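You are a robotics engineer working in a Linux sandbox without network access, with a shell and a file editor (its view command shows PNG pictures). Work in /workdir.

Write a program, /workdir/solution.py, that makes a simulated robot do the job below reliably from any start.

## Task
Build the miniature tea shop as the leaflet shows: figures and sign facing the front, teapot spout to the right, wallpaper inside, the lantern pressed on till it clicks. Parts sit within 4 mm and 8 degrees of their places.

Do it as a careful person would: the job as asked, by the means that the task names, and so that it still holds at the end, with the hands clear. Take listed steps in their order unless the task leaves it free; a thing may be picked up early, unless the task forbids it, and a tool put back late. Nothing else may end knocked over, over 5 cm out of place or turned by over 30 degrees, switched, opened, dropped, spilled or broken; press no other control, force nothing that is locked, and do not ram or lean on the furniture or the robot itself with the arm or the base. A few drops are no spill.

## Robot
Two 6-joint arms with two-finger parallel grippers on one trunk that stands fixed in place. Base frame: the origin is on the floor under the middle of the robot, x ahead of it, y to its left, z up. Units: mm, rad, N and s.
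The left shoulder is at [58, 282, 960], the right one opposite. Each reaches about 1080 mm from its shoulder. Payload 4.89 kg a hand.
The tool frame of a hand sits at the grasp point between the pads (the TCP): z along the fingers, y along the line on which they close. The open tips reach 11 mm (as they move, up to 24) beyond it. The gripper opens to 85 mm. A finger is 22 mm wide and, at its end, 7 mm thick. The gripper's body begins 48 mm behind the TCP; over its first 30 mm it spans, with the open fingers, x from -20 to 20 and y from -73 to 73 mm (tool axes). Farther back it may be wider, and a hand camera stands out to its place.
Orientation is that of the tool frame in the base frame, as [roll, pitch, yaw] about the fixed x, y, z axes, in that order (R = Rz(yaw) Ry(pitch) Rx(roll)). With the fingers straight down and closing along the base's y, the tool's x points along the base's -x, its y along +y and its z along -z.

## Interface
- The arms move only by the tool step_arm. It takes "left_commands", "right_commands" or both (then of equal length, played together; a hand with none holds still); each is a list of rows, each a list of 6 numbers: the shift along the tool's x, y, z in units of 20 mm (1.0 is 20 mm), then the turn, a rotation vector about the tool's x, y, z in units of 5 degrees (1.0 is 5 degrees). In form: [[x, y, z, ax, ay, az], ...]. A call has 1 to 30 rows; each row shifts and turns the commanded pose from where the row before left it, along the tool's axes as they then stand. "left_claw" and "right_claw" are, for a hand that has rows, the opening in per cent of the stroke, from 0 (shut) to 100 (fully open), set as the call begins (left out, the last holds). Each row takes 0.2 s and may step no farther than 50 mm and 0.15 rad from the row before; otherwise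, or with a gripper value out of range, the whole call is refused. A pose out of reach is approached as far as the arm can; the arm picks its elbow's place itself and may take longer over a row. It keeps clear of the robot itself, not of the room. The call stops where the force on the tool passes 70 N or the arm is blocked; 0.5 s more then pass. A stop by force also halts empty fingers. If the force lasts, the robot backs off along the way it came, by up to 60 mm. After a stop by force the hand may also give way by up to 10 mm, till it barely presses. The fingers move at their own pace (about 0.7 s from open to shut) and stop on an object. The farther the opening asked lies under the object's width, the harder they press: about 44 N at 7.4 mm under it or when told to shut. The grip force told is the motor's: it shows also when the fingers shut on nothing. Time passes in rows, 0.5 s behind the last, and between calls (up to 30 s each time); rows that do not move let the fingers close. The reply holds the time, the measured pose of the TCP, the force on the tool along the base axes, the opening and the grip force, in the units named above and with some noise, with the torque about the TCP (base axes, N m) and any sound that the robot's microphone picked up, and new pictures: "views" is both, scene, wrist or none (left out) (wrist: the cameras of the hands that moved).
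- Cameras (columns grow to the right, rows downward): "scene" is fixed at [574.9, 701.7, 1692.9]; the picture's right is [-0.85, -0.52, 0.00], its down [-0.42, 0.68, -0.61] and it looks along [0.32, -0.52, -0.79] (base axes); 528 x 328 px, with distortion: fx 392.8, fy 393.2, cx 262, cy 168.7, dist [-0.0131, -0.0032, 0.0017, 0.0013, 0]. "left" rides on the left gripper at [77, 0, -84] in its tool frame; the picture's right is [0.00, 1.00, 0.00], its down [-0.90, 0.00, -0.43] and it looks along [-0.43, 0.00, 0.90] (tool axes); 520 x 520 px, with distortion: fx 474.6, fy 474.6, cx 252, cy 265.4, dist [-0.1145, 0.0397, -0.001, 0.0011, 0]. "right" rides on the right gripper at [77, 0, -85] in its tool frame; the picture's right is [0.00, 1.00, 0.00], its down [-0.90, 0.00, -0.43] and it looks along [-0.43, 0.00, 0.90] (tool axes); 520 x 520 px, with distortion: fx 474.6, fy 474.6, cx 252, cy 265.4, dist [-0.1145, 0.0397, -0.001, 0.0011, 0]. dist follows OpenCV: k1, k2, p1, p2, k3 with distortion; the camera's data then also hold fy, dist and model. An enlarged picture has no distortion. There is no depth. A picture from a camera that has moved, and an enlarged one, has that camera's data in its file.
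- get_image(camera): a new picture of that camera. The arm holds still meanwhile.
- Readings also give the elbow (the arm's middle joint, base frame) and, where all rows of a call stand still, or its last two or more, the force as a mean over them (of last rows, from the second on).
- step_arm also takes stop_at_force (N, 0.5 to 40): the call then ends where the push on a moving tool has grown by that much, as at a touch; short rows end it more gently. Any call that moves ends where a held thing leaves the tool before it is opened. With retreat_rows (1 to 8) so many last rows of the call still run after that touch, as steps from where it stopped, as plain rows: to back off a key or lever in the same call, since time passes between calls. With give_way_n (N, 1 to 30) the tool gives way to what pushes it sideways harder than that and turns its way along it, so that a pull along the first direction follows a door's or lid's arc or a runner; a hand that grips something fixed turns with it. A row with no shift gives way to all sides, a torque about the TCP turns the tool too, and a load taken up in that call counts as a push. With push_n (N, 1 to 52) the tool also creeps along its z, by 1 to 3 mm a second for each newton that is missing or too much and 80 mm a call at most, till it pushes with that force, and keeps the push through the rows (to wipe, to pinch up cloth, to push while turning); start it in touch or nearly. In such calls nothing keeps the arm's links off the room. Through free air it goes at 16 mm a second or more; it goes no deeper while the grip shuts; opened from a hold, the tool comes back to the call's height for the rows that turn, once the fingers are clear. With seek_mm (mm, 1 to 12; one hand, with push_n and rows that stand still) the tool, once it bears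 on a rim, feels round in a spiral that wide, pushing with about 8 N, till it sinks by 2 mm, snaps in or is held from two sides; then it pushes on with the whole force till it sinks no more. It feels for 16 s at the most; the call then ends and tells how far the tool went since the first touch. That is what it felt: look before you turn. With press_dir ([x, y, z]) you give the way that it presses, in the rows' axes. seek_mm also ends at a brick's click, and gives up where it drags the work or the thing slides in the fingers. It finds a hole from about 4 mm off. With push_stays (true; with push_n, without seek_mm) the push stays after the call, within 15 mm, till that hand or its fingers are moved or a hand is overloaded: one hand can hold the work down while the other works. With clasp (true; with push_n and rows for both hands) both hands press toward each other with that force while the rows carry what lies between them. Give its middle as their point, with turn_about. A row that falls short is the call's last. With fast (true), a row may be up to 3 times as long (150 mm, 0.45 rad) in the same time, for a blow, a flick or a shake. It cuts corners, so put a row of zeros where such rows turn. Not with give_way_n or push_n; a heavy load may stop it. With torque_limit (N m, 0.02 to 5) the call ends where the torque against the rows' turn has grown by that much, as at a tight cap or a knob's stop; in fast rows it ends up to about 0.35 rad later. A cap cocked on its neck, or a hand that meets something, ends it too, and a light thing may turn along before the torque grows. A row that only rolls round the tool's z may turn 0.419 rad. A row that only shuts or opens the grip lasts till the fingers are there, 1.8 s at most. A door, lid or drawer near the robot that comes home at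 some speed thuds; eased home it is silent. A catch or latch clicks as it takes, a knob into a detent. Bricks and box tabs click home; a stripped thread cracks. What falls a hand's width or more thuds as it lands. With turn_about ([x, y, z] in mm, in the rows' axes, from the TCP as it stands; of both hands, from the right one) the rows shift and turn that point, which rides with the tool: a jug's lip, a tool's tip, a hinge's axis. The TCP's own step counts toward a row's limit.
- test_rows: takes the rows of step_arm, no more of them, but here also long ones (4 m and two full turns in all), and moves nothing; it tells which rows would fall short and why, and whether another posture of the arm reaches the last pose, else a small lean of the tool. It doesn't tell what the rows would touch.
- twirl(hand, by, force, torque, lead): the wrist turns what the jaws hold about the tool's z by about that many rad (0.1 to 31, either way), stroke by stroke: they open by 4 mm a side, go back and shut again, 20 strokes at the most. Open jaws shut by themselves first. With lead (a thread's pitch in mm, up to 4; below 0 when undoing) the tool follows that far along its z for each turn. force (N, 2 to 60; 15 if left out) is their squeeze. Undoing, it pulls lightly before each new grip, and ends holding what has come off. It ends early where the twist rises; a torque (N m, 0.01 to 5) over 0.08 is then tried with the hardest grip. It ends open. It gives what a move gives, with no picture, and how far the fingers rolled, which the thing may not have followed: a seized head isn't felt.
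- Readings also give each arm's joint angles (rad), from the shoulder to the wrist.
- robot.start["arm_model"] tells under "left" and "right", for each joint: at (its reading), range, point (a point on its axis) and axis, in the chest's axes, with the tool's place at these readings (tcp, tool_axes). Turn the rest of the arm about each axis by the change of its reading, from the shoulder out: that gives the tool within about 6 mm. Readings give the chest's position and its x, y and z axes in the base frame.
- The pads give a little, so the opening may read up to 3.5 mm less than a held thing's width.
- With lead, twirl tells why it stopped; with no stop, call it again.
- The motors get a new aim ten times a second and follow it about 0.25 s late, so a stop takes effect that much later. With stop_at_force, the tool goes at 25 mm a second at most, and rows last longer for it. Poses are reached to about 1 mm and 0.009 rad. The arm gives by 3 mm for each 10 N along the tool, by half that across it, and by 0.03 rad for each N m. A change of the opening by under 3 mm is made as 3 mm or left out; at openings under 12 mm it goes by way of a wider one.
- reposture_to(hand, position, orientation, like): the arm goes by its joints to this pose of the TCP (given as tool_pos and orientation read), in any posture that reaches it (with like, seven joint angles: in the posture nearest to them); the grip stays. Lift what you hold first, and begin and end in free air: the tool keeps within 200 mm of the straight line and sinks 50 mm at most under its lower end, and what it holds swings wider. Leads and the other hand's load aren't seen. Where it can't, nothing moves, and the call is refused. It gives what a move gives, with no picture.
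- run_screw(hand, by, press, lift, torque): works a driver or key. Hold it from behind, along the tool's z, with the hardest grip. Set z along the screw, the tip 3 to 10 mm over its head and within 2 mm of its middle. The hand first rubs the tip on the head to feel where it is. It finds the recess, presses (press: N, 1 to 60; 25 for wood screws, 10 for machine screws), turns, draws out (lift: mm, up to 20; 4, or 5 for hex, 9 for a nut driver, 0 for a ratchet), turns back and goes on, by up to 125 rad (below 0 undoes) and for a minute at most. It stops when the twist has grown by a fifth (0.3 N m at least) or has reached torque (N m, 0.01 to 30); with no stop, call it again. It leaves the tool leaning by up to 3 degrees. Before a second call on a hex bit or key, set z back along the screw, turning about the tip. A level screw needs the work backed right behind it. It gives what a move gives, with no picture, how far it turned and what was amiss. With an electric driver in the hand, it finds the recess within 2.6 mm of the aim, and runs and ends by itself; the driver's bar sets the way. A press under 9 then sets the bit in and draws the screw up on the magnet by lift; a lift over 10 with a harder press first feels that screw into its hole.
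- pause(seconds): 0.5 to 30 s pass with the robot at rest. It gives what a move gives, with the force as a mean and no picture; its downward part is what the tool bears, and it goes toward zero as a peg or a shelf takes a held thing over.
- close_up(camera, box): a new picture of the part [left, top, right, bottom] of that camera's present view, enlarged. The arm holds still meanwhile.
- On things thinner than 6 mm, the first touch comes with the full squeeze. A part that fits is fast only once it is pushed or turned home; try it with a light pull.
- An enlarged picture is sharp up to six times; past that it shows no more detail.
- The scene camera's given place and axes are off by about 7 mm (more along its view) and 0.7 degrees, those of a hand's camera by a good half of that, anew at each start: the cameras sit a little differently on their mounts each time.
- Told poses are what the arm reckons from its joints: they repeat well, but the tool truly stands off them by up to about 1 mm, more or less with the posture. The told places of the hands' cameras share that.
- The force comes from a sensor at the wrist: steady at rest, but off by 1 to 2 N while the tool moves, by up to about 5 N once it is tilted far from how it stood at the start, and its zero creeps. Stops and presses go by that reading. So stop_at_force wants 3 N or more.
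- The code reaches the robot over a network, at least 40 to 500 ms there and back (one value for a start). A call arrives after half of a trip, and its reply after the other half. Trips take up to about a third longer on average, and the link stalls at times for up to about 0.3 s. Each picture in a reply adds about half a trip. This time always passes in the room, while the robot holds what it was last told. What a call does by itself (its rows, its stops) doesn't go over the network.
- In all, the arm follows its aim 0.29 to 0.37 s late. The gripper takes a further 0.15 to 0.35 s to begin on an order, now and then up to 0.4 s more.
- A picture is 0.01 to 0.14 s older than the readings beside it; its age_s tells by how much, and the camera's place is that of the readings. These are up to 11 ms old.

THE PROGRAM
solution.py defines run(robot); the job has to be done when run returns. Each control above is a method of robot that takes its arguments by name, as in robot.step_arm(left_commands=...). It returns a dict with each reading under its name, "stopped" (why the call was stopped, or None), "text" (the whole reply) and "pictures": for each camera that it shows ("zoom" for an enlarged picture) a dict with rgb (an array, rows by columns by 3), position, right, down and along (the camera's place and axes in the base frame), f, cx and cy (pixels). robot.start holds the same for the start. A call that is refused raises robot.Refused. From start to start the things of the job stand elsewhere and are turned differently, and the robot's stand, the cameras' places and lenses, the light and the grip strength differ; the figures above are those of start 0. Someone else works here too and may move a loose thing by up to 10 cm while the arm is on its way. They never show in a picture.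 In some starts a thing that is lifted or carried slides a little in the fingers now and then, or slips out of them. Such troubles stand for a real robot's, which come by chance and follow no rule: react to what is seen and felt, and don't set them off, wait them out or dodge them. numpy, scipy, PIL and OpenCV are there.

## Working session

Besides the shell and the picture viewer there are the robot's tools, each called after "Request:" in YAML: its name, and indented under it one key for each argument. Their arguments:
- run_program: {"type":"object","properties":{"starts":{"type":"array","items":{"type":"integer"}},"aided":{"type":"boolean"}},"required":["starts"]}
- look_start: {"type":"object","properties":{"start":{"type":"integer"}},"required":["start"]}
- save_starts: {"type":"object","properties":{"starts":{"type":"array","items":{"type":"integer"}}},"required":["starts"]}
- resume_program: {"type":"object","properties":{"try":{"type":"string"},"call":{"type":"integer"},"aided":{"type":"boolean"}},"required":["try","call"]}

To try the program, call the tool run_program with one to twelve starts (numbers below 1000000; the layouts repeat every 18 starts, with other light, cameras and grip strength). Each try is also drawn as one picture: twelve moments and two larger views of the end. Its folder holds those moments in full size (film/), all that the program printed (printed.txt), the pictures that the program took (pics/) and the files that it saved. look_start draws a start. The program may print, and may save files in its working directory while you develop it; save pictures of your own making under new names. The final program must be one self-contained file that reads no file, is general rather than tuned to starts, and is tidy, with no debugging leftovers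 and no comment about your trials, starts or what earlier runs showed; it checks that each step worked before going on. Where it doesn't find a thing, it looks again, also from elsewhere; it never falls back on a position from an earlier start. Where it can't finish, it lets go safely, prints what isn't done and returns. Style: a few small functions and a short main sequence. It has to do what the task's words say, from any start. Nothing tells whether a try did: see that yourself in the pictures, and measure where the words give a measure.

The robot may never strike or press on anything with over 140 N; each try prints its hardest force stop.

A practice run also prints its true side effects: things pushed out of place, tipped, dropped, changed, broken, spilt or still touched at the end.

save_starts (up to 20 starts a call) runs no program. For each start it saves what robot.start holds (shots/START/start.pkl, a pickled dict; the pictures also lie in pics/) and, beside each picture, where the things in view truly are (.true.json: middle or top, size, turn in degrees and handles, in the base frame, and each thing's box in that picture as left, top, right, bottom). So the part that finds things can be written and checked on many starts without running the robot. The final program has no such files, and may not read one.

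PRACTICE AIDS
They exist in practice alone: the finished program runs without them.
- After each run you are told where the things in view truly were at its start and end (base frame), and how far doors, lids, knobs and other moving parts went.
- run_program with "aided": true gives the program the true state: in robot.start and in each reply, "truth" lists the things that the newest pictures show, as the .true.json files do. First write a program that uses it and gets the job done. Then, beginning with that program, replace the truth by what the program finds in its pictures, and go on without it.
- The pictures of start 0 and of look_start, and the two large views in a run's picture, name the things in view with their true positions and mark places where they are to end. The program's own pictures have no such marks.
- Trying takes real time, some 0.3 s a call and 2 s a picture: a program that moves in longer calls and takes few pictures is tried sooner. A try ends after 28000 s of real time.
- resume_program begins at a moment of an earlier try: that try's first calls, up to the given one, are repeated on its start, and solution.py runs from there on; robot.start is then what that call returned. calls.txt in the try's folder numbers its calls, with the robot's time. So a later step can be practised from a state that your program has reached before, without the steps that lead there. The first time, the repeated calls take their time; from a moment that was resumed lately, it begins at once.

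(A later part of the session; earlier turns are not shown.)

```bash
cd /workdir; cat src/20_vision.py src/25_search.py
```

```text
# ---------------------------------------------------------------- vision

SIDE = 580  # of a straightened picture, px
AREA, CELL = ((560, 1180), (-700, 760)), 3.0  # the part of the table that is searched, and the search grid
CONVINCING, PLAUSIBLE = 0.25, 0.14  # the least merit of a fit that finds a thing, and of one that confirms it


def tone(rgb):
    """Two hues and the brightness, as logarithms, so that light and colour cast only add to them."""
    logs = np.log(np.asarray(rgb, np.float32) + 8)
    return logs @ np.float32([[1, 0, 0.13], [-1, -1, 0.13], [0, 1, 0.13]])


TONES = {name: tone(rgb) for name, rgb in COLOURS.items()}


def tip_reach(opening):
    """How far the finger tips stand beyond the TCP."""
    return np.sqrt(57 ** 2 - (opening / 2 - 5) ** 2) - 32.5


def finger_pieces(opening):
    half, tip = opening / 2, tip_reach(opening)
    pieces = []
    for side in (-1, 1):
        pieces += block('black', (-11, 11), (side * half, side * (half + 7.5)), (tip - 60, tip))
        pieces += block('black', (-8, 8), (side * half, side * (half + 14)), (tip - 60, tip - 5))
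        pieces += block('black', (-15, 15), (side * half, side * (half + 33)), (tip - 60, tip - 40))
    return pieces


class Eye:
    """What is learnt about a hand's camera: how it sits on its mount, and its colour cast."""

    def __init__(self):
        self.mount, self.cast = np.eye(4), np.zeros(3, np.float32)


class View:
    """A hand camera's picture without its distortion, with the places of the camera and the fingers."""

    def __init__(self, picture, eye, tool, opening):
        self.f = picture['f']
        lens = np.array([[self.f, 0, picture['cx']], [0, picture['fy'], picture['cy']], [0, 0, 1]])
        ideal = np.array([[self.f, 0, SIDE / 2], [0, self.f, SIDE / 2], [0, 0, 1]])
        u, v = cv2.initUndistortRectifyMap(lens, np.array(picture['dist'], float), None, ideal, (SIDE, SIDE),
                                           cv2.CV_32FC1)
        height, width = picture['rgb'].shape[:2]
        self.rgb = cv2.remap(picture['rgb'].astype(np.float32), u, v, cv2.INTER_LINEAR)
        self.shown = (u > 1) & (v > 1) & (u < width - 2) & (v < height - 2)
        self.raw_tones = tone(cv2.GaussianBlur(self.rgb, (0, 0), 0.8))
        self.told = np.eye(4)
        self.told[:3] = np.c_[picture['right'], picture['down'], picture['along'], picture['position']]
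        self.eye, self.tool, self.fingers = eye, tool, finger_pieces(opening)

    @property
    def camera(self):
        return self.told @ self.eye.mount

    def project(self, points, camera=None):
        camera = self.camera if camera is None else camera
        local = (np.asarray(points) - camera[:3, 3]) @ camera[:3, :3]
        return local[..., :2] / np.maximum(local[..., 2:], 1e-3) * self.f + SIDE / 2, local[..., 2]


def in_front(points, camera):
    """The corners of a box or a patch, cut off where it reaches round behind the camera."""
    depth = (points - camera[:3, 3]) @ camera[:3, 2] - 40
    ahead = depth > 0
    a, b = points[ahead, None], points[None, ~ahead]
    part = depth[ahead, None] / (depth[ahead, None] - depth[None, ~ahead])
    return np.vstack([points[ahead], (a + part[..., None] * (b - a)).reshape(-1, 3)])


def outlines(view, pieces, at, layer=0):
    """For each piece in view: its rank in painting, its outline in the picture and in space, and its tone."""
    camera = view.camera
    eye, result, rank, top = camera[:3, 3], [], (layer, 0), np.inf
    for piece in pieces:
        points = apply(at, piece.points)
        if piece.normal is None:
            distances = np.linalg.norm(points - eye, axis=1)
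            own = (layer, -(distances.max() if len(points) == 8 else distances.mean()))  # boxes bear other pieces
            rank, top = max(own, rank) if points[:, 2].min() > top - 2 else own, points[:, 2].max()
        elif at[:3, :3] @ piece.normal @ (eye - points[0]) <= 0:
            continue
        pixels, depth = view.project(points, camera)
        if len(points) <= 8 and depth.min() < 40 < depth.max():
            points = in_front(points, camera)
            pixels, depth = view.project(points, camera)
        if depth.min() > 10 and (pixels.max(0) > 0).all() and (pixels.min(0) < SIDE).all():
            hull = cv2.convexHull(pixels.astype(np.float32), returnPoints=False)[:, 0]
            result.append((rank, pixels[hull], points[hull], depth[hull], TONES[piece.colour]))
    return result


def scenery(view, things, behind=False):
    """Outlines of the fingers and of the things; behind tells that the fingers hide nothing that is sought."""
    result = outlines(view, view.fingers, view.tool, -1 if behind else 1)
    for thing in things:
        result += outlines(view, thing.pieces, thing.at)
    return result


def sights_of(views, things, behind=False):
    return [(view, scenery(view, things, behind)) for view in views]


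def paint(shapes):
    """A picture that holds the number of the foremost shape, or -1 for the table; and the tones by number."""
    labels = np.full((SIDE, SIDE), -1, np.int32)
    for i in sorted(range(len(shapes)), key=lambda i: shapes[i][0]):
        cv2.fillConvexPoly(labels, np.round(np.clip(shapes[i][1], -2e4, 2e4) * 16).astype(np.int32), i, shift=4)
    return labels, np.array([shape[4] for shape in shapes] + [TONES['table']])


def edge_marks(view, own, others):
    """Points on the visible edges of the own shapes, the edges' normals and the steps in tone across them."""
    labels, tones = paint(own + others)
    labels[~view.shown] = -2
    ends = [np.vstack([np.roll(np.c_[s[1], s[2], s[3], np.full(len(s[3]), i)], shift, 0) for i, s in enumerate(own)])
            for shift in (0, -1)]
    along = ends[1][:, :2] - ends[0][:, :2]
    length = np.linalg.norm(along, axis=1) + 1e-9
    run = np.cumsum(length)
    spots = np.arange(1, run[-1], max(2.5, run[-1] / 2500))
    edge = np.searchsorted(run, spots)
    a, b, part = ends[0][edge], ends[1][edge], ((run[edge] - spots) / length[edge])[:, None]
    pixels = a[:, :2] * part + b[:, :2] * (1 - part)
    near = part / a[:, 5:6] / (part / a[:, 5:6] + (1 - part) / b[:, 5:6])
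    points = a[:, 2:5] * near + b[:, 2:5] * (1 - near)
    normals = along[edge, ::-1] * (1, -1) / length[edge, None]
    inner, outer = (labels[tuple(np.clip(np.round(pixels + k * normals), 0, SIDE - 1).astype(int).T[::-1])]
                    for k in (-1.2, 2))
    steps = tones[inner] - tones[outer]
    keep = ((inner == a[:, 6]) & (outer > -2) & (np.linalg.norm(steps, axis=1) > 0.05)
            & (np.abs(pixels - SIDE / 2) < SIDE / 2 - 3).all(1))
    return points[keep], pixels[keep], normals[keep], steps[keep]


def edge_offsets(view, pixels, normals, steps, reach):
    """How far along each normal the picture has an edge of the expected kind; nan where it has none."""
    offsets = np.arange(-reach - 3, reach + 4)
    lines = pixels[:, None] + offsets[:, None] * normals[:, None]
    across = (normals[:, ::-1] * (1, -1))[:, None]
    rgb = sum(cv2.remap(view.rgb, (lines + k * across).astype(np.float32), None, cv2.INTER_LINEAR)
              for k in (-1, 0, 1)) / 3
    slope = np.linalg.norm(gaussian_filter1d(rgb, 0.9, axis=1, order=1, mode='nearest'), axis=2)
    tones = tone(rgb)
    seen = tones[:, 1:-5] - tones[:, 5:-1]
    size = np.linalg.norm(steps, axis=1)[:, None]
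    agreement = np.einsum('nkc,nc->nk', seen, steps) / size
    likeness = agreement / (np.linalg.norm(seen, axis=2) + 1e-6)
    before, here, after = slope[:, 2:-4], slope[:, 3:-3], slope[:, 4:-2]
    good = (here >= before) & (here > after) & (here > 1.2) & (likeness > 0.5) & (agreement > 0.2 * size)
    merit = good * np.minimum(agreement / size, 1) * likeness * np.exp(-0.7 * (offsets[3:-3] / reach) ** 2)
    best = (np.arange(len(pixels)), merit.argmax(1))
    fine = 0.5 * (before - after)[best] / np.minimum((before - 2 * here + after)[best], -1e-6)
    return np.where(merit[best] > 0, offsets[3:-3][best[1]] + fine, np.nan)


def match_edges(view, pieces, at, others, reach):
    """Model points, normals and the picture's edge points that belong to them; and how many were sought."""
    own = outlines(view, [piece for piece in pieces if not piece.vague], at)
    marks = edge_marks(view, own, others) if own else [[]]
    if not len(marks[0]):
        return np.zeros((0, 3)), np.zeros((0, 2)), np.zeros((0, 2)), 0
    points, pixels, normals, steps = marks
    offsets = edge_offsets(view, pixels, normals, steps, reach)
    hit = ~np.isnan(offsets)
    return apply(inv(at), points[hit]), normals[hit], (pixels + offsets[:, None] * normals)[hit], len(hit)


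def misses(view, matches, at, camera=None):
    points, normals, found, _ = matches
    return ((view.project(apply(at, points), camera)[0] - found) * normals).sum(1)


def fit(sights, pieces, at, freedom, pivot=None):
    """Moves a model onto the edges in the sights, pairs of a view and the other outlines in it.

    freedom tells how far it is likely to be off along and about the axes of pivot.
    Returns the place, the share of the model's edges that were found, and their number.
    """
    pivot, freedom = at if pivot is None else pivot, np.asarray(freedom, float)
    rest, change = inv(pivot) @ at, np.zeros(6)
    for reach in (11, 6, 3, 2):
        matches = [match_edges(view, pieces, pivot @ twist(change) @ rest, others, reach) for view, others in sights]

        def errors(six):
            moved = pivot @ twist(six) @ rest
            return np.concatenate([misses(view, m, moved) for (view, _), m in zip(sights, matches)])

        error = errors(change)
        slopes = np.array([(errors(change + 0.01 * unit) - error) / 0.01 for unit in np.eye(6)]).T * freedom
        scaled, start = np.zeros(6), change / np.maximum(freedom, 1e-9)
        for width in np.array([1, 0.6, 0.4, 0.3, 0.25, 0.25]) * reach:
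            weights = 0.25 / (width ** 2 + (error + slopes @ scaled) ** 2) ** 2 * width ** 2
            scaled = -np.linalg.solve(slopes.T * weights @ slopes + np.eye(6), slopes.T * weights @ error + start)
        change = change + scaled * freedom
    found = int((np.abs(errors(change)) < 1.2).sum())
    return pivot @ twist(change) @ rest, found / max(sum(m[3] for m in matches), 1), found


def colour_share(sights, pieces, at):
    """The share of a model's visible pixels that have about the expected colour."""
    agreement = [np.zeros(1)]
    for view, others in sights:
        own = outlines(view, pieces, at)
        labels, tones = paint(own + others)
        mine = (labels >= 0) & (labels < len(own)) & view.shown
        expected = tones[labels[mine]]
        play = 0.12 + 0.4 * np.linalg.norm(expected - TONES['table'], axis=1)
        agreement.append(np.exp(-((view.raw_tones[mine] - view.eye.cast - expected) ** 2).sum(1) / play ** 2))
    return np.concatenate(agreement).mean()


@dataclass
class Fit:
    """Where a model fits, how well (0 to 1), and on how many edge points."""
    at: np.ndarray
    merit: float
    count: int


def fit_upright(sights, thing, at, play=10.0):
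    """Fits a thing that stands on something level."""
    turn = 0 if SYMMETRY[thing.kind] == 0 else 1.5 * play
    at, share, count = fit(sights, thing.pieces, at, (play, play, 0, 0, 0, turn))
    return Fit(at, share * colour_share(sights, thing.pieces, at) * min(count / 25, 1), count)


def table_map(sights, colours, height):
    """The table from above at this height: positive where the colours show, negative where the table does."""
    grid = np.array([[CELL, 0, AREA[0][0]], [0, CELL, AREA[1][0]], [0, 0, TABLE + height], [0, 0, 1]])
    size = tuple(int((high - low) / CELL) for low, high in AREA)
    total = 0
    for view, others in sights:
        tones = view.raw_tones - view.eye.cast
        width = np.clip(0.6 * np.linalg.norm(TONES[colours[0]] - TONES['table']), 0.1, 0.3)
        likeness = [np.exp(-((tones - TONES[name]) ** 2).sum(2) / width ** 2) for name in ('table', *colours)]
        clear = cv2.erode((view.shown & (paint(others)[0] < 0)).astype(np.float32), np.ones((15, 15)))
        lens = np.array([[view.f, 0, SIDE / 2], [0, view.f, SIDE / 2], [0, 0, 1]])
        total += cv2.warpPerspective(np.dstack([(np.max(likeness[1:], 0) - likeness[0]) * clear, clear]),
                                     lens @ inv(view.camera)[:3] @ grid, size,
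                                     flags=cv2.INTER_LINEAR | cv2.WARP_INVERSE_MAP)
    return total[..., 0] / np.maximum(total[..., 1], 1)


def candidates(sights, kind, count):
    """The likeliest places of a kind of thing, by the colour and the outline of its top."""
    colours, height, *half = TOPS[kind]
    evidence = table_map(sights, colours, height)
    rim = 6 + half[0] / 15
    span = int((np.hypot(half[0], half[-1]) + rim) / CELL) + 2
    x, y = np.meshgrid(*[np.arange(-span, span + 1) * CELL] * 2)
    yaws, scores = np.arange(0, 180, 250 / half[0]) if len(half) == 2 else [0], []
    for yaw in yaws:
        c, s = np.cos(np.radians(yaw)), np.sin(np.radians(yaw))
        outside = (np.maximum(abs(c * x + s * y) - half[0], abs(c * y - s * x) - half[1]) if len(half) == 2
                   else np.hypot(x, y) - half[0])
        inner, outer = outside < 0, (outside >= 0) & (outside < rim)
        scores.append(cv2.filter2D(evidence, -1, inner / inner.sum() - 0.7 * outer / outer.sum(),
                                   borderType=cv2.BORDER_CONSTANT))
    best, which, places = np.max(scores, 0), np.argmax(scores, 0), []
    for _ in range(count):
        row, column = np.unravel_index(best.argmax(), best.shape)
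        places.append(place(AREA[0][0] + column * CELL, AREA[1][0] + row * CELL, TABLE - FOOT.get(kind, 0),
                            yaws[which[row, column]]))
        cv2.circle(best, (int(column), int(row)), int(max(half[-1] / 2, 25) / CELL), -9, -1)
    return places


def best_of(fits):
    return max(fits, key=lambda found: found.merit * found.count)


def fit_any_way_round(sights, thing, *places):
    """The best fit at these places, over the ways in which the thing may be turned."""
    oblong = len(TOPS[thing.kind]) == 4
    turns = [0] if SYMMETRY[thing.kind] < 360 else range(0, 360, 180 if oblong else 30)
    back = 60 if thing.kind == 'full rack' else 0  # a full rack is spotted by its long wall
    return best_of(fit_upright(sights, thing, at @ place(yaw=turn) @ place(shift, -back))
                   for at, turn, shift in product(places, turns, (0, -12, 12) if oblong else (0,)))


def detect(views, sought, known):
    """Seeks things on the table among the known ones, and gives each that it finds its place."""
    sights, fits, kinds = sights_of(views, known), [], [thing.kind for thing in sought]
    for kind in sorted(set(kinds)):
        for at in candidates(sights, kind, 2 + kinds.count(kind)):
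            fits.append((kind, fit_any_way_round(sights, Thing(kind), at)))
    for kind, found in sorted(fits, key=lambda entry: -entry[1].merit):
        taken = any(np.linalg.norm((thing.at - found.at)[:2, 3]) < 20 for thing in known + sought if thing.known)
        waiting = [thing for thing in sought if thing.kind == kind and not thing.known]
        if found.merit > CONVINCING and waiting and not taken:
            waiting[0].at = found.at


def spot_floor(views):
    """The floor's place in the one view that shows it best, since the views may still disagree; or None."""
    found = best_of(fit_any_way_round([sight], Thing('floor'), *candidates([sight], 'floor', 2))
                    for sight in sights_of(views, []))
    return found.at if found.merit > CONVINCING else None


def learn_cast(eye, views):
    """The table fills most of these views, and its colour is known."""
    eye.cast = np.median(np.vstack([view.raw_tones[view.shown][::7] for view in views]), 0) - TONES['table']


def learn_mount(eye, views, floor, offsets=(0,)):
    """Finds how the camera sits from views of the chequered floor, which may show off by the offsets.

    Returns the floor's place.
    """
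    pieces, matched = MODELS['floor'], []
    starts = [floor @ place(x, y) for x, y in product(offsets, repeat=2)]
    for view in views:
        sights = sights_of([view], [])
        at, share, _ = max((fit(sights, pieces, start, (8, 8, 5, 1, 1, 2)) for start in starts), key=lambda f: f[2])
        if share > 0.6:
            matched.append((view, match_edges(view, pieces, at, sights[0][1], 2)))
    if len(matched) < 3:
        raise Trouble('the floor does not show well enough to check the camera')

    def errors(values):
        at = floor @ place(*values[6:9], values[9])
        return np.concatenate([misses(view, m, at, view.told @ twist(values[:6])) for view, m in matched]
                              + [values[:9] / (1, 1, 1, 0.2, 0.2, 0.2, 99, 99, 0.05)])

    values = least_squares(errors, least_squares(errors, np.zeros(10)).x, loss='soft_l1', f_scale=0.4).x
    eye.mount = twist(values[:6])
    return floor @ place(*values[6:8], 0, values[9])
```

```bash
cd /workdir; cat src/27_hunt.py src/30_arm.py src/40_plan.py
```

```text
@lru_cache(None)
def corners_of(kind):
    points = np.vstack([piece.points for piece in MODELS[kind]])
    return points[ConvexHull(points).vertices]


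def middle_of(kind):
    return (corners_of(kind).min(0) + corners_of(kind).max(0)) / 2


def skin(kind, random, count=130):
    """Points spread over a model's surface, with their normals and the names of their colours."""
    hulls = [(piece.colour, ConvexHull(piece.points)) for piece in MODELS[kind] if not piece.normal]
    corners = np.vstack([hull.points[hull.simplices] for _, hull in hulls])
    areas = np.cumsum(np.linalg.norm(np.cross(*(corners[:, 1:] - corners[:, :1]).transpose(1, 0, 2)), axis=1))
    chosen = np.searchsorted(areas, (np.arange(count) + 0.5) * areas[-1] / count)
    points = np.einsum('nk,nkc->nc', random.dirichlet((1, 1, 1), count), corners[chosen])
    normals = np.vstack([hull.equations[:, :3] for _, hull in hulls])[chosen]
    colours = np.array([colour for colour, hull in hulls for _ in hull.simplices], object)[chosen]
    for piece in (piece for piece in MODELS[kind] if piece.normal):
        inside = (points > piece.points.min(0) - 0.6) & (points < piece.points.max(0) + 0.6)
        colours[inside.all(1) & (normals @ piece.normal > 0.9)] = piece.colour
    return points, normals, colours


def novelty(view, known, colours):
    """For each colour a picture: positive where it shows unexpectedly, negative where bare ground shows."""
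    def likeness(tones, shade):
        return np.exp(-(((view.raw_tones - tones) / (0.09, 0.13, shade)) ** 2).sum(2))

    labels, tones = paint(scenery(view, known))
    expected = tones[labels] + view.eye.cast
    usual = likeness(expected, 0.5)
    for same in (expected[..., 2] == value for value in np.unique(expected[..., 2])):
        expected[same] = np.median(view.raw_tones[same], 0)
    usual = np.maximum(usual, likeness(expected, 0.25))
    ground = paint(outlines(view, patch('table', (600, 1060), AREA[1], (TABLE,), (0, 0, 1)), place()))[0] >= 0
    covered = paint(scenery(view, [thing for thing in known if thing.kind not in FOOT]))[0] >= 0
    maps = [(likeness(TONES[colour] + view.eye.cast, 0.35) - usual).clip(covered - 1) for colour in colours]
    return np.array(maps) * (view.shown & (ground | (labels >= 0)))


def likely_places(views, kind, known, spot, count=12):
    """Places near a spot, turned any way, at which a kind of thing would explain what is new in the views."""
    random, middle = np.random.default_rng(0), middle_of(kind)
    points, normals, colours = skin(kind, random)
    names, layer = np.unique(colours, return_inverse=True)
    maps, points = [novelty(view, known, names) for view in views], points - middle

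    def scores(turns, centres):
        spots, facing = (np.float32(v @ turns.as_matrix().transpose(0, 2, 1)) for v in (points, normals))
        centres[:, 2] = np.maximum(centres[:, 2], TABLE - spots[..., 2].min(1))
        total = 0
        for view, evidence in zip(views, maps):
            toward = view.camera[:3, 3] - centres
            weights = (facing @ np.float32(toward / np.linalg.norm(toward, axis=1)[:, None])[..., None])[..., 0]
            u, v = view.project(spots + centres[:, None])[0].clip(0, SIDE - 1).astype(int).transpose(2, 0, 1)
            total += (evidence[layer, v, u] * weights.clip(0)).sum(1)
        return total

    turns = Rotation.random(30000, random)
    centres = random.uniform((-150, -150, -60), (150, 150, 160), (30000, 3)) + (*spot[:2], TABLE)
    best = np.argsort(-scores(turns, centres))
    for spread in np.geomspace(25, 1.5, 14):
        best = best[:int(30 + 10 * spread)]
        changes = random.normal(0, spread, (len(best), 40, 6)) * random.uniform(0.2, 1, (len(best), 40, 1))
        changes[:, 0] = 0
        parents, changes = np.repeat(best, 40), changes.reshape(-1, 6)
        turns = Rotation.from_rotvec(1.5 * changes[:, 3:], degrees=True) * turns[parents]
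        centres = centres[parents] + changes[:, :3]
        merits = scores(turns, centres).reshape(-1, 40)
        best = (merits.argmax(1) + 40 * np.arange(len(merits)))[np.argsort(-merits.max(1))]
    return [twist(np.r_[centres[i], turns[i].as_rotvec(degrees=True)]) @ place(*-middle) for i in best[:count]]


def fit_fallen(views, kind, known, spot):
    """The best fit near a spot for a thing that may lie or lean in any way."""
    sights, middle, starts = sights_of(views, known), place(*middle_of(kind)), []
    for at in likely_places(views, kind, known, spot, 30):
        for flip in (place(), place(yaw=180), place(pitch=180), place(roll=180)):
            start = at @ middle @ flip
            if len(starts) < 24 and all(np.linalg.norm(untwist(inv(other) @ start)) > 10 for other in starts):
                starts.append(start)
    return best_of(fit_freely(sights, kind, start @ inv(middle), 8) for start in starts)


def fit_freely(sights, kind, at, play):
    turn = 0 if SYMMETRY[kind] == 0 else play
    at, share, count = fit(sights, MODELS[kind], at, (play,) * 5 + (turn,), at @ place(*middle_of(kind)))
    return Fit(at, 0.5 * share * min(count / 25, 1), count)


# ---------------------------------------------------------------- arms

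DOWN = place(pitch=180)
STROKE = 85.0
STILL = [0.0] * 6


def hand_pose(x, y, z, yaw, tilt, roll=0.0):
    """Fingers down and camera toward -x, then tilted about the closing line (tips toward +x), then turned."""
    return place(x, y, z, yaw, -tilt, roll) @ DOWN


def posture(side, poses):
    """For tool poses: the spare reach, the wrist's bend, the last joint's angle and the arm's bearing."""
    mirror = np.array([1, side, 1])
    axes = poses[:, :3, :3] * mirror * mirror[:, None]
    wrist = poses[:, :3, 3] * mirror - (60, 420, 960) - 242 * axes[:, :, 2]
    bearing = np.arctan2(wrist[:, 1], wrist[:, 0]) + np.arcsin(134 / np.hypot(wrist[:, 0], wrist[:, 1]).clip(134))
    ahead = np.c_[np.cos(bearing), np.sin(bearing), 0 * bearing]
    link = np.cross(axes[:, :, 2], np.cross((0, 0, 1), ahead))
    bend = np.linalg.norm(link, axis=1)
    link /= bend[:, None]
    end = wrist - 100 * link
    roll = np.arctan2(-(link * axes[:, :, 1]).sum(1), -(link * axes[:, :, 0]).sum(1))
    return 817 - np.hypot((end * ahead).sum(1), end[:, 2]), bend, roll, bearing


def reachable(side, poses, spare=8.0, roll_limit=2.92):
    reach, bend, roll, _ = posture(side, np.reshape(poses, (-1, 4, 4)))
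    return (reach > spare) & (reach < 600) & (bend > 0.35) & (np.abs(roll) < roll_limit)


class Arm:
    def __init__(self, robot, name):
        self.robot, self.name, self.side = robot, name, 1 if name == 'left' else -1
        self.eye, self.reply, self.base = Eye(), robot.start, np.array([60.0, 420.0 * self.side])
        self.aim, self.heard = self.tool, []

    def reading(self, name):
        return np.array(self.reply[f'{self.name}_{name}'], float)

    @property
    def tool(self):
        roll, pitch, yaw = np.degrees(self.reading('orientation'))
        return place(*self.reading('tool_pos'), yaw, pitch, roll)

    @property
    def opening(self):
        return float(self.reading('opening'))

    def distance(self, pose):
        return np.linalg.norm((self.tool - pose)[:3, 3])

    def send(self, rows, opening=None, **options):
        """Plays the rows. Returns why they were stopped, or None."""
        if opening is not None:
            options[f'{self.name}_claw'] = float(np.clip(100 * opening / STROKE, 0, 100))
        for first in range(0, len(rows), 30):
            self.reply = self.robot.step_arm(**{f'{self.name}_commands': rows[first:first + 30]}, **options)
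            self.heard += [line for line in self.reply['text'].splitlines() if 'heard' in line]
            if self.reply['stopped']:
                break
        return self.reply['stopped']

    def follow(self, poses, **options):
        poses = [self.aim] + list(poses)
        rows = [(untwist(inv(a) @ b) / (20, 20, 20, 5, 5, 5)).tolist() for a, b in zip(poses, poses[1:])]
        stopped = self.send(rows + [STILL], **options)
        astray = self.distance(poses[-1]) > 5 or np.linalg.norm(untwist(inv(self.tool) @ poses[-1])[3:]) > 1
        self.aim = self.tool if stopped or astray else poses[-1]
        return stopped

    def coordinates(self, pose):
        """The arguments of hand_pose, with the yaw counted as far round as the last joint has to turn."""
        roll, pitch, yaw = Rotation.from_matrix((pose @ DOWN)[:3, :3]).as_euler('xyz', degrees=True)
        _, _, last, bearing = posture(self.side, pose[None])
        about = self.side * np.degrees(last + bearing)[0]
        return np.r_[pose[:3, 3], about + wrap(yaw - about), -pitch, roll]

    def path(self, corners, step):
        """Poses along straight lines between poses, drawn in toward the shoulder where the reach ends."""
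        corners, poses = [self.coordinates(corner) for corner in corners], []
        for a, b in zip(corners, corners[1:]):
            count = int(max(np.linalg.norm((b - a)[:3]) / step, np.linalg.norm((b - a)[3:]) / 7)) + 1
            poses += [hand_pose(*point) for point in np.linspace(a, b, count + 1)[1:]]
        poses = np.array(poses)
        for _ in range(3):
            inward = self.base - poses[:, :2, 3]
            lack = (3 - posture(self.side, poses)[0]).clip(0)
            poses[:, :2, 3] += inward * (lack / np.linalg.norm(inward, axis=1))[:, None]
        return poses

    def go(self, goal, step=30.0, **options):
        return self.follow(self.path([self.aim, goal], step), **options)

    def settle(self, goal, points=((0, 0, 0),), tolerance=0.6, tries=3):
        """Nudges the hand until the points, given in the tool's frame, are as near as that to where they belong."""
        for _ in range(tries):
            if np.linalg.norm(apply(self.tool, points) - apply(goal, points), axis=1).max() < tolerance:
                break
            self.aim = goal @ twist(0.6 * untwist(inv(goal) @ self.tool))
            self.go(goal)

    def lift(self, height, **options):
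        return self.go(raised(self.aim, height), **options)

    def press(self, force, **options):
        """Pushes straight down."""
        self.send([STILL] * 4, push_n=force, press_dir=(-self.aim[2, :3]).tolist(), **options)
        self.aim = self.tool

    def grip(self, opening):
        self.send([STILL] * 3, opening)

    def look(self):
        picture = self.robot.get_image(camera=self.name)['pictures'][self.name]
        return View(picture, self.eye, self.tool, self.opening)


# ---------------------------------------------------------------- planning

HOVER = 60.0  # how far over a grip or a seat the hand stops to look
ROOM = ((200, 1400), (-900, 1000))  # the part of the room that the height map covers
CAMERA, SIGHT = np.array([77, 0, -84.5]), np.array([-0.43, 0, 0.903])  # in the tool's frame
TILTS = (0, 12, -12, 20, -20, 28, -28, 35, -35, 42, -42)


@dataclass
class Hold:
    """A way to hold a thing: its width there, the pads' contact in it, and how far from the tips that lies."""
    width: float
    z: float
    depth: float
    yaws: tuple = tuple(range(0, 360, 10))
    spots: tuple = ((0, 0),)
    lowest: float = 2.5  # the least height of the pads
    cost: float = 0.0


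ALONG, ACROSS = (0, 180), (90, 270)  # yaws at which the fingers close along a thing's y, and along its x


def near(yaws, spread):
    return tuple((yaw + turn) % 360 for turn in sorted(range(-spread, spread + 1, 10), key=abs) for yaw in yaws)


def head_holds(z):
    return [Hold(36, z, 8, near(ACROSS, 20)), Hold(36, z, 8, near(ACROSS, 50), cost=1)]


ROUGH = 6  # the cost of a hold that serves only to bring a thing nearer
HOLDS = {
    'urn': [Hold(30, 30, 12)], 'cat': head_holds(38), 'rabbit': head_holds(38), 'frog': head_holds(37),
    'dresser': [Hold(52, 58, 14, ACROSS), Hold(24, 58, 14, ALONG)],
    'counter': [Hold(32, 26, 8, ALONG, tuple((x, 0) for x in (0, -30, 30, -36, 36, -42, 42))),
                Hold(8, 36, 4, spots=((-38, 0), (38, 0)), lowest=32.5, cost=ROUGH)],
    'cake': [Hold(26, 10, 7)], 'stool': [Hold(26, 10, 7)], 'table': [Hold(44, 32, 8)],
    'teapot': [Hold(24, 10, 7, near(ALONG, 10)), Hold(24, 10, 7, near(ALONG, 40), cost=1)],
    'plant pot': [Hold(32, 20, 8)], 'lamp post': [Hold(17, 65, 10)], 'bush': [Hold(34, 9, 6)],
    'lantern': [Hold(28, 11, 7)], 'sign': [Hold(5, 32, 14, ALONG)],
    'long wall': [Hold(8, 104, 19, ALONG, tuple((x, 0) for x in range(-40, 41, 20)))],
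    'short wall': [Hold(8, 110, 19, ALONG), Hold(8, 120, 14, ALONG, cost=2.5)],
    'awning': [Hold(52, 6, 4.5, ALONG, lowest=2)],
    'floor': [Hold(8, 6, 4.5, ALONG, ((0, 6),), 2), Hold(40, 6, 4.5, ACROSS, ((0, 6),), 2, cost=0.3)]}


@dataclass
class Plan:
    """Who takes a thing how, and where it goes; grip is the tool's place in the thing's frame."""
    cost: float
    arm: Arm
    width: float
    grip: np.ndarray
    goal: np.ndarray


@lru_cache(None)
def grips(kind):
    """For each hold of a kind: its width, and the tool's places in the thing's frame with their costs."""
    result = []
    for hold in HOLDS[kind]:
        tip, poses, costs = tip_reach(hold.width), [], []
        for spot, yaw, tilt in product(hold.spots, hold.yaws, TILTS):
            pose = hand_pose(*spot, hold.z, yaw, tilt) @ place(-np.clip(tilt / 5, -6, 6), 0, hold.depth - tip)
            poses.append(raised(pose, max(0, hold.lowest - apply(pose, [(-11, 0, tip), (11, 0, tip)])[:, 2].min())))
            costs.append(hold.cost + abs(spot[0]) / 60 + (tilt / 32) ** 2 + 0.3 * (tilt > 0))
        result.append((hold.width, np.array(poses), np.array(costs)))
    return result


def crust(xs, ys, zs, step):
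    """Points on the faces of a box."""
    grid = np.array(list(product(*(np.linspace(*ends, int(abs(ends[1] - ends[0]) / step) + 2)
                                   for ends in (xs, ys, zs)))))
    return grid[np.isin(grid[:, 0], xs) | np.isin(grid[:, 2], zs[1:])]


@lru_cache(None)
def hand_points(opening):
    """Points on the fingers, the gripper, its camera and the wrist, in the tool's frame."""
    half, tip = opening / 2, tip_reach(opening)
    finger = np.vstack([crust((-11, 11), (half, half + 7), (tip - 37, tip), 6),
                        crust((-7, 7), (half + 10, half + 13), (tip - 37, tip - 6), 7),
                        crust((-14, 14), (half, half + 32), (tip - 52, tip - 41), 8),
                        crust((-14, 14), (half + 24, half + 44), (-78, tip - 56), 9)])
    return np.vstack([finger, finger * (1, -1, 1), crust((-20, 20), (-40, 40), (-100, -48), 10),
                      crust((-54, -29), (-18, 18), (-122, -85), 10), crust((62, 100), (-24, 24), (-119, -83), 10),
                      *(ring(radius, z, count=20) for radius, z in ((40, -103), (42, -135), (48, -170), (75, -242)))])


def footprint(thing):
    return outline_of(apply(thing.at, corners_of(thing.kind))[:, :2])


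def foot_of(kind):
    """The ends of a thing's foot, or its middle if it is round."""
    half = 0 if SYMMETRY[kind] == 0 else corners_of(kind)[:, 0].max()
    return np.array([(-half, 0, 0), (half, 0, 0)])


def footprint_shift(thing, goal):
    """How far a thing's corners are from where they would be at the goal."""
    return np.linalg.norm(apply(thing.at, corners_of(thing.kind)) - apply(goal, corners_of(thing.kind)), axis=1).max()


def stages(start, goal, count):
    """Level places from start to goal."""
    turn = wrap(yaw_of(goal) - yaw_of(start))
    return [place(*part * (goal - start)[:2, 3]) @ start @ place(yaw=part * turn) for part in np.linspace(0, 1, count)]


def swept(slab, goal, margin):
    return outline_of(*(footprint(Thing(slab.kind, at)) for at in stages(slab.at, goal, 4)), margin=margin)


def outline_of(*polygons, margin=0.0):
    """The convex outline around the polygons."""
    points = np.vstack(polygons)[:, None] + ring(margin, 0, count=12 if margin else 1)[:, :2]
    return cv2.convexHull(points.reshape(-1, 2).astype(np.float32))[:, 0]


def overlap(a, b):
    return cv2.intersectConvexConvex(a, b)[0] > 0


def distance_to(polygon, point):
    """Negative inside."""
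    return -cv2.pointPolygonTest(polygon, (float(point[0]), float(point[1])), True)


def underside(thing):
    """Points along a thing's footprint, at the height of its lowest point."""
    corners = footprint(thing)
    rim = np.vstack([np.linspace(a, b, int(np.linalg.norm(b - a) / 8) + 2)
                     for a, b in zip(corners, np.roll(corners, 1, 0))])
    lowest = apply(thing.at, corners_of(thing.kind))[:, 2].min()
    return np.c_[rim, np.full(len(rim), lowest)]


class Terrain:
    """The height of what stands on the table, widened by several margins.

    If wary, it allows for a loose part anywhere, and for a leaflet that stands well forward.
    """
    MARGINS = (1, 2, 4, 14)

    def __init__(self, things, wary=False):
        self.corner = np.array(ROOM)[:, 0]
        heights = np.full(np.ptp(ROOM, axis=1)[::-1], TABLE, np.float32)
        heights += (2.5 * (np.arange(*ROOM[0]) - (1040 if wary else 1115))).clip(0, 280)  # the leaflet
        bodies = [apply(thing.at, piece.points) for thing in things for piece in thing.pieces if not piece.normal]
        for points in sorted(bodies, key=lambda points: points[:, 2].max()):
            hull = cv2.convexHull(np.round((points[:, :2] - self.corner) * 16).astype(np.int32))
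            cv2.fillConvexPoly(heights, hull, float(points[:, 2].max()), shift=4)
        heights = heights.clip(TABLE + 75 * wary)
        self.maps = [cv2.dilate(heights, cv2.getStructuringElement(cv2.MORPH_ELLIPSE, (2 * margin + 1,) * 2))
                     for margin in self.MARGINS]

    def depths(self, poses, points):
        """For each margin and pose: how deep the points dip into the terrain."""
        spots = poses[:, :3, :3] @ points.T + poses[:, :3, 3:]
        x, y = (np.clip(spots[:, i] - ROOM[i][0] + 0.5, 0, ROOM[i][1] - ROOM[i][0] - 1).astype(int) for i in (0, 1))
        return np.array([(heights[y, x] - spots[:, 2]).max(1) for heights in self.maps])

    def costs(self, arm, poses, openings, rise=HOVER):
        """The cost of each tool pose: infinite where the arm does not reach or the hand has no room."""
        costs, able = np.full(len(poses), np.inf), reachable(arm.side, poses) & reachable(arm.side, raised(poses, rise))
        if able.any():
            tight = self.depths(poses[able], np.vstack([hand_points(opening) for opening in openings])) > -1
            spare = posture(arm.side, raised(poses[able], rise))[0]
            costs[able] = np.where(tight[0], np.inf, 1.5 * tight[1] + 0.7 * tight[2] + (30 - spare).clip(0) / 40)
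        return costs


def best_plan(arms, thing, goal, before, after, rise=HOVER):
    """The cheapest way to take a thing from its place to the goal in one grip, or None."""
    plans, symmetry = [], SYMMETRY[thing.kind]
    for arm, (width, poses, costs) in product(arms, grips(thing.kind)):
        taking = costs + before.costs(arm, thing.at @ poses, (width + 12,))
        if np.isinf(taking).all():
            continue
        goals = [goal, goal @ place(yaw=180)] if symmetry == 180 else [goal]
        for end in goals:
            putting = after.costs(arm, end @ poses, (width, width + 8), rise)
            partners = np.arange(len(poses))
            if symmetry == 0:
                alike = np.abs(poses[:, None, 2] - poses[None, :, 2]).max(2) < 1e-6
                partners = np.where(alike, putting, np.inf).argmin(1)
                putting = np.where(alike, putting, np.inf).min(1)
            best = np.argmin(taking + putting)
            plans.append(Plan((taking + putting)[best], arm, width, poses[best],
                              end @ poses[partners[best]] @ inv(poses[best])))
    return min((plan for plan in plans if plan.cost < np.inf), key=lambda plan: plan.cost, default=None)


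def reach_cost(arm, kind, *places):
    """The cost of the best grip that serves at and over all these places of a thing, by the arm's reach alone."""
    best = np.inf
    for _, poses, costs in grips(kind):
        able = [reachable(arm.side, raised(at @ poses, rise), 18, 2.8) for at in places for rise in (0, HOVER)]
        best = min(best, costs[np.all(able, 0)].min(initial=np.inf))
    return best


def viewpoint(arm, target, distance, yaws, tilts, terrain):
    """The first pose with these tilts and yaws from which the arm's camera looks at the target, or None."""
    aim = place(*-(CAMERA + distance * SIGHT))
    poses = np.array([hand_pose(*target, yaw, tilt) @ aim for tilt in tilts for yaw in yaws])
    able = reachable(arm.side, poses, 15) & (terrain.depths(poses, hand_points(60))[-1] < -15)
    return poses[able.argmax()] if able.any() else None
```

```bash
cd /workdir; sed -n 1,280p src/50_shop.py
```

```text
# ---------------------------------------------------------------- the job

@dataclass
class Step:
    """A part and its seat on the floor or the awning.

    engage is how far it slides on; rise, how high it comes in; berth, how far in front of the seat it comes down.
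    """
    kind: str
    seat: np.ndarray
    engage: float = 9.0
    rise: float = HOVER
    berth: float = 0.0
    on: str = 'floor'


FURNISHINGS = [
    Step('urn', place(80, 54)), Step('cat', place(0, 52)), Step('dresser', place(-78, 55)),
    Step('counter', place(0, 6)), Step('cake', place(38, 6, 31)), Step('teapot', place(-38, 6, 31)),
    Step('stool', place(-108, -60)), Step('table', place(-62, -60)), Step('stool', place(-16, -60)),
    Step('frog', place(-108, -60, 18)), Step('rabbit', place(-16, -60, 18)),
    Step('plant pot', place(52, -64)), Step('lamp post', place(112, -64)),
    Step('bush', place(52, -64, 31)), Step('lantern', place(112, -64, 67))]
WALLS = [Step('long wall', place(0, 82, -14), 14, 100), Step('short wall', place(-126, 42, -14, 90), 14, 100, 20),
         Step('short wall', place(126, 42, -14, -90), 14, 100, 20)]
AWNING, SIGN = Step('awning', place(0, 42, 112), 10, 40), Step('sign', place(0, 0, -2), 12, 40, on='awning')
SURVEY = {'right': ((860, -390, 540, 155, -25), (860, -130, 540, 175, -25), (950, -200, 480, 10, 12)),
          'left': ((860, 450, 540, -150, -25), (860, 170, 540, -170, -25), (960, 380, 520, 0, 20))}
TRIES = 6
DROPS = (0, 5, 10, 15)  # how far a thing may have slid down between the pads
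ROLLING = ('cat', 'frog', 'rabbit', 'teapot')  # what has a front and may roll between the pads


@dataclass
class Load:
    """A thing in a hand: its place in the tool's frame, and where a free fit to the hand's picture puts it."""
    thing: Thing
    held: np.ndarray
    seen: np.ndarray


class Workshop:
    def __init__(self, robot):
        self.right, self.left = self.arms = Arm(robot, 'right'), Arm(robot, 'left')
        self.floor, self.rack = Thing('floor'), Thing('rack')
        self.things = ([self.floor, self.rack] + [Thing(step.kind) for step in FURNISHINGS + [AWNING]]
                       + [Thing(kind, place(x, y, -RACK_SLOT), self.rack) for kind, x, y in RACKED])
        self.fitted, self.table = [], None

    def others(self, *but):
        return [thing for thing in self.things if thing.known and thing not in but]

    def loose(self, *kinds):
        """The parts that are not yet in the shop, of these kinds or of all."""
        return [thing for thing in self.things[2:] if thing not in self.fitted and (thing.kind in kinds or not kinds)]

    def support(self, step):
        return next(thing for thing in self.things if thing.kind == step.on)

    # ---- moving about

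    def travel(self, arm, goal, load=None, opening=None):
        """Goes up, across everything on the table, and down."""
        points, carried = hand_points(round(arm.opening if opening is None else opening)), load and load.thing
        if load:
            points = np.vstack([points, apply(inv(arm.tool), underside(Thing(carried.kind, arm.tool @ load.held)))])
        level = max(arm.aim[2, 3], goal[2, 3])
        ends = [raised(pose, level - pose[2, 3]) for pose in (arm.aim, goal)]
        dip = Terrain(self.others(carried), wary=True).depths(arm.path(ends, 8), points)[-1].max()
        up, over = (raised(pose, max(0, dip + (25 if load else 15))) for pose in ends)
        end = over if load else goal
        stopped = arm.follow(arm.path([arm.aim, up, up, over, over, end], 35), opening=opening)
        if not stopped and arm.distance(end) < 100 and arm.distance(goal) > 5:
            stopped = arm.go(goal, step=10, stop_at_force=7)
        if stopped:
            raise Trouble(f'the {arm.name} hand was stopped on its way ({stopped})')
        if arm.distance(goal) > 10:
            raise Blocked(f'the {arm.name} hand did not get through')

    def park(self, arm):
        pose = hand_pose(480, 560 * arm.side, 1080, 0, 0)
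        if arm.distance(pose) > 20:
            self.travel(arm, pose)

    def partner(self, arm):
        return self.left if arm is self.right else self.right

    def nearest_arm(self, point):
        return min(self.arms, key=lambda arm: np.linalg.norm(arm.base - point[:2]))

    # ---- looking

    def sights(self, views, thing):
        return sights_of(views, self.others(thing))

    def views_of(self, arm, target, distance, yaws, count, tilt=0, aside=False):
        """Up to count pictures of a point, with the hand near the first of the yaws that the arm can manage.

        With aside the other hand stays over the point, and this one has to keep its tilt.
        """
        if not aside:
            self.park(self.partner(arm))
        terrain = Terrain(self.others())
        tilts = sorted(TILTS + (50, 58), key=lambda other: abs(other - tilt))[:3 if aside else None]
        poses = [viewpoint(arm, target, distance, near([yaw * arm.side], 20), tilts, terrain) for yaw in yaws]
        views = []
        for pose in sorted([pose for pose in poses if pose is not None][:count], key=lambda p: arm.coordinates(p)[3]):
            with suppress(Blocked):
                self.travel(arm, pose, opening=STROKE)
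                views.append(arm.look())
        if aside:
            self.park(arm)
        return views

    def overview(self, arm):
        self.park(self.partner(arm))
        views = []
        for x, y, distance, yaw, tilt in SURVEY[arm.name]:
            self.travel(arm, hand_pose(x, y, TABLE, yaw, tilt) @ place(*-(CAMERA + distance * SIGHT)), opening=STROKE)
            views.append(arm.look())
        learn_cast(arm.eye, views[:2])
        return views

    def seek(self, things, views):
        """Finds those of the things whose places are not known, from closer by if the views do not show them."""
        for spot in [None] * 2 + [(x, y, TABLE) for y in (-380, -130, 120, 400) for x in (730, 950)]:
            missing = [thing for thing in things if not thing.known and not thing.base]
            if spot and missing:
                views = self.views_of(self.nearest_arm(spot), spot, 380, (0, -150, -60, 60), 2)
            full = Thing('full rack')
            if self.rack in missing and len(self.loose(*SUNK)) == len(RACKED):
                missing[missing.index(self.rack)] = full
            detect(views, missing, self.others())
            self.rack.local = full.local if full.known else self.rack.local
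        missing = [thing.kind for thing in things if not thing.known]
        if missing:
            raise Trouble(f'not found: {", ".join(missing)}')

    def survey(self):
        """Finds the floor, checks both cameras on it, and then finds all else."""
        views = self.overview(self.right) + self.overview(self.left)
        self.floor.local = spot_floor(views)
        self.seek([self.floor], views)
        for arm in (self.left, self.right):
            far = self.views_of(arm, self.floor.at[:3, 3], 330, (20, -70, -165, 90, -115), 3)
            self.floor.at = learn_mount(arm.eye, far, self.floor.at, (-15, -5, 5, 15))
            close = self.views_of(arm, self.floor.at[:3, 3], 190, (0, -90, -170, 80, -45, -130), 4)
            self.floor.at = learn_mount(arm.eye, far + close, self.floor.at)
            views += far
        self.seek(self.things, views)
        for thing in self.loose(*SUNK):
            thing.at = fit_any_way_round(self.sights(views, thing), thing, thing.at).at
        self.table = outline_of(*map(footprint, self.things))

    def take_stock(self):
        """Looks the table over and finds whatever is no longer where it was."""
        views = self.overview(self.right) + self.overview(self.left)
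        if self.floor.known:  # its chequer fits in more than one place
            places = [self.floor.at] + candidates(sights_of(views, []), 'floor', 3)
            found = fit_any_way_round(self.sights(views, self.floor), self.floor, *places)
            self.floor.local = found.at if found.merit > PLAUSIBLE else None
        for thing in [self.rack] + self.loose():
            if thing.known and not self.refit(thing, views) and not thing.base:
                thing.local = None
        self.seek(self.things, views)

    def refit(self, thing, views):
        """Corrects a thing's place by the views. Tells whether it is there."""
        found = fit_upright(self.sights(views, thing), thing, thing.at, 4)
        if found.merit > PLAUSIBLE:
            thing.at = found.at
        return found.merit > PLAUSIBLE

    def study(self, thing):
        """Looks at a thing from several sides to tell just where it is and which way it faces."""
        middle = apply(thing.at, corners_of(thing.kind).mean(0))
        distance = 150 + 2 * np.linalg.norm(np.ptp(corners_of(thing.kind), axis=0)) ** 0.85
        tilt = 20 if thing.kind == 'dresser' else 0  # its shelves do not show from above
        views = self.views_of(self.nearest_arm(middle), middle, distance, (0, -120, 120, -180, -60, 60), 3, tilt)
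        if thing.base and views:
            self.refit(thing.base, views)
            for view in views:
                self.anchor(view, thing.base, thing.base.at, self.others(thing.base))
        sights = self.sights(views, thing)
        found = views and fit_any_way_round(sights, thing, thing.at)
        if not found or found.merit < PLAUSIBLE:
            thing.local = thing.base = None
            raise Trouble(f'the {thing.kind} is not where it should be')
        thing.at = fit(sights, thing.pieces, found.at, (2, 2, 3, 0.7, 2, 2))[0] if thing.base else found.at
        for part in self.loose():
            if part.base is thing:
                self.refit(part, views)

    def orient(self, thing):
        """Makes sure which way a part on the table faces, where that matters."""
        if SYMMETRY[thing.kind] == 360 and not thing.base:
            self.study(thing)

    def locate(self, view, support, others):
        """The place at which the floor, the rack or the awning shows in a view."""
        at, share, _ = fit(sights_of([view], others), support.pieces, support.at, (3, 3, 1, 0.15, 0.15, 1))
        if share < 0.45:
            raise Trouble(f'the {support.kind} is not where it was')
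        return at

    def anchor(self, view, support, at, others):
        """Shifts a view's camera so that the support shows at the given place."""
        view.told = at @ inv(self.locate(view, support, others)) @ view.told

    # ---- taking and putting

    def seize(self, thing, plan):
        """Closes the fingers on a thing where it stands."""
        arm, planned = plan.arm, thing.at
        self.park(self.partner(arm))
        self.travel(arm, raised(planned @ plan.grip, HOVER), opening=plan.width + 12)
        if not self.refit(thing, [arm.look()]) or np.linalg.norm((thing.at - planned)[:2, 3]) > 6:
            raise Trouble(f'the {thing.kind} is not where it was')
        pose = thing.at @ plan.grip
        arm.go(raised(pose, 35))
        if arm.go(pose, step=5, stop_at_force=6):
            raise Trouble(f'something is in the way to the {thing.kind}')
        arm.settle(pose)
        arm.grip(0)
        if not holds(plan):
            self.let_go(plan)
            raise Trouble(f'the fingers did not close on the {thing.kind}')

    def in_hand(self, views, tool, thing, held, drops=DROPS):
        """Fits a thing that may have slid between the pads. Returns its place in the tool's frame."""
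        sights = sights_of(views, self.others(thing), behind=True)
        pieces, pivot = MODELS[thing.kind], upright(tool, tool[2, 3])
        freedom, fits = (3, 0.4, 3, 0.15, 3, 4 if thing.kind in ROLLING else 0.25), []
        for drop, way in product(drops, {(0, 0, -1), tuple(tool[:3, 2].round(1))}):
            at, share, _ = fit(sights, pieces, place(*np.multiply(drop, way)) @ tool @ held, freedom, pivot)
            fits.append((share * colour_share(sights, pieces, at) - 0.08 * (drop > 0), at))
        return inv(tool) @ max(fits, key=lambda entry: entry[0])[1]

    def take(self, thing, plan):
        """Lifts a thing, and notes how it sits in the fingers."""
        arm = plan.arm
        self.seize(thing, plan)
        view = arm.look()
        squared = twist(untwist(inv(arm.tool) @ thing.at @ plan.grip) * (1, 0, 1, 0, 1, 0)) @ inv(plan.grip)
        sights = sights_of([view], self.others(thing), behind=True)
        turn = 4 * (SYMMETRY[thing.kind] > 0)
        held = inv(arm.tool) @ fit(sights, thing.pieces, arm.tool @ squared, (1.5, 1.5, 0, 0, 0, turn))[0]
        load = Load(thing, held, self.in_hand([view], arm.tool, thing, held, (0,)))
        if arm.lift(16, step=4) or arm.lift(HOVER - 16, step=15) or not holds(plan):
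            raise Trouble(f'the {thing.kind} slipped out of the fingers')
        return load

    def inspect(self, arm, load, support, from_aside):
        """Checks on the load, which may have slid, and on what it is to stand on. Returns the latter's place."""
        view, thing = arm.look(), load.thing
        carried = Thing(thing.kind, arm.tool @ load.held)
        around = self.others(support, thing) + [carried]
        at = self.locate(view, support, around)
        support.at = upright(at, support.at[2, 3])
        if thing.kind not in SUNK:  # the hand's own camera sees a wall or the sign only edge-on
            seen = self.in_hand([view], arm.tool, thing, load.seen)
            if not sits(thing.kind, seen, load.seen, 1.8, 3):
                load.held, load.seen = seen @ inv(load.seen) @ load.held, seen
        if from_aside or thing.kind in SUNK:
            other, middle = self.partner(arm), apply(carried.at, corners_of(thing.kind).mean(0) / 2)
            yaws = sorted((-45, -10, -80), key=lambda yaw: -abs(wrap(yaw * other.side - yaw_of(carried.at), 180)))
            views = self.views_of(other, middle, 400, yaws, 2, 35, aside=True)
            for side in views:
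                self.anchor(side, support, at, around)
            load.held = self.in_hand(views, arm.tool, thing, load.held) if views else load.held
        return at

    def lower(self, arm, load, goal, engage):
        """Slides the load onto its seat, feeling for it if need be. Tells whether it got there."""
        pose = goal @ inv(load.held)
        if not arm.go(raised(pose, engage + 3), step=10, stop_at_force=7):
            arm.settle(raised(pose, engage + 3), apply(load.held, foot_of(load.thing.kind)))
            arm.go(raised(pose, -12), step=1.5, stop_at_force=6)
        if engage and arm.tool[2, 3] - pose[2, 3] > 3:
            arm.press(10, seek_mm=4)
```

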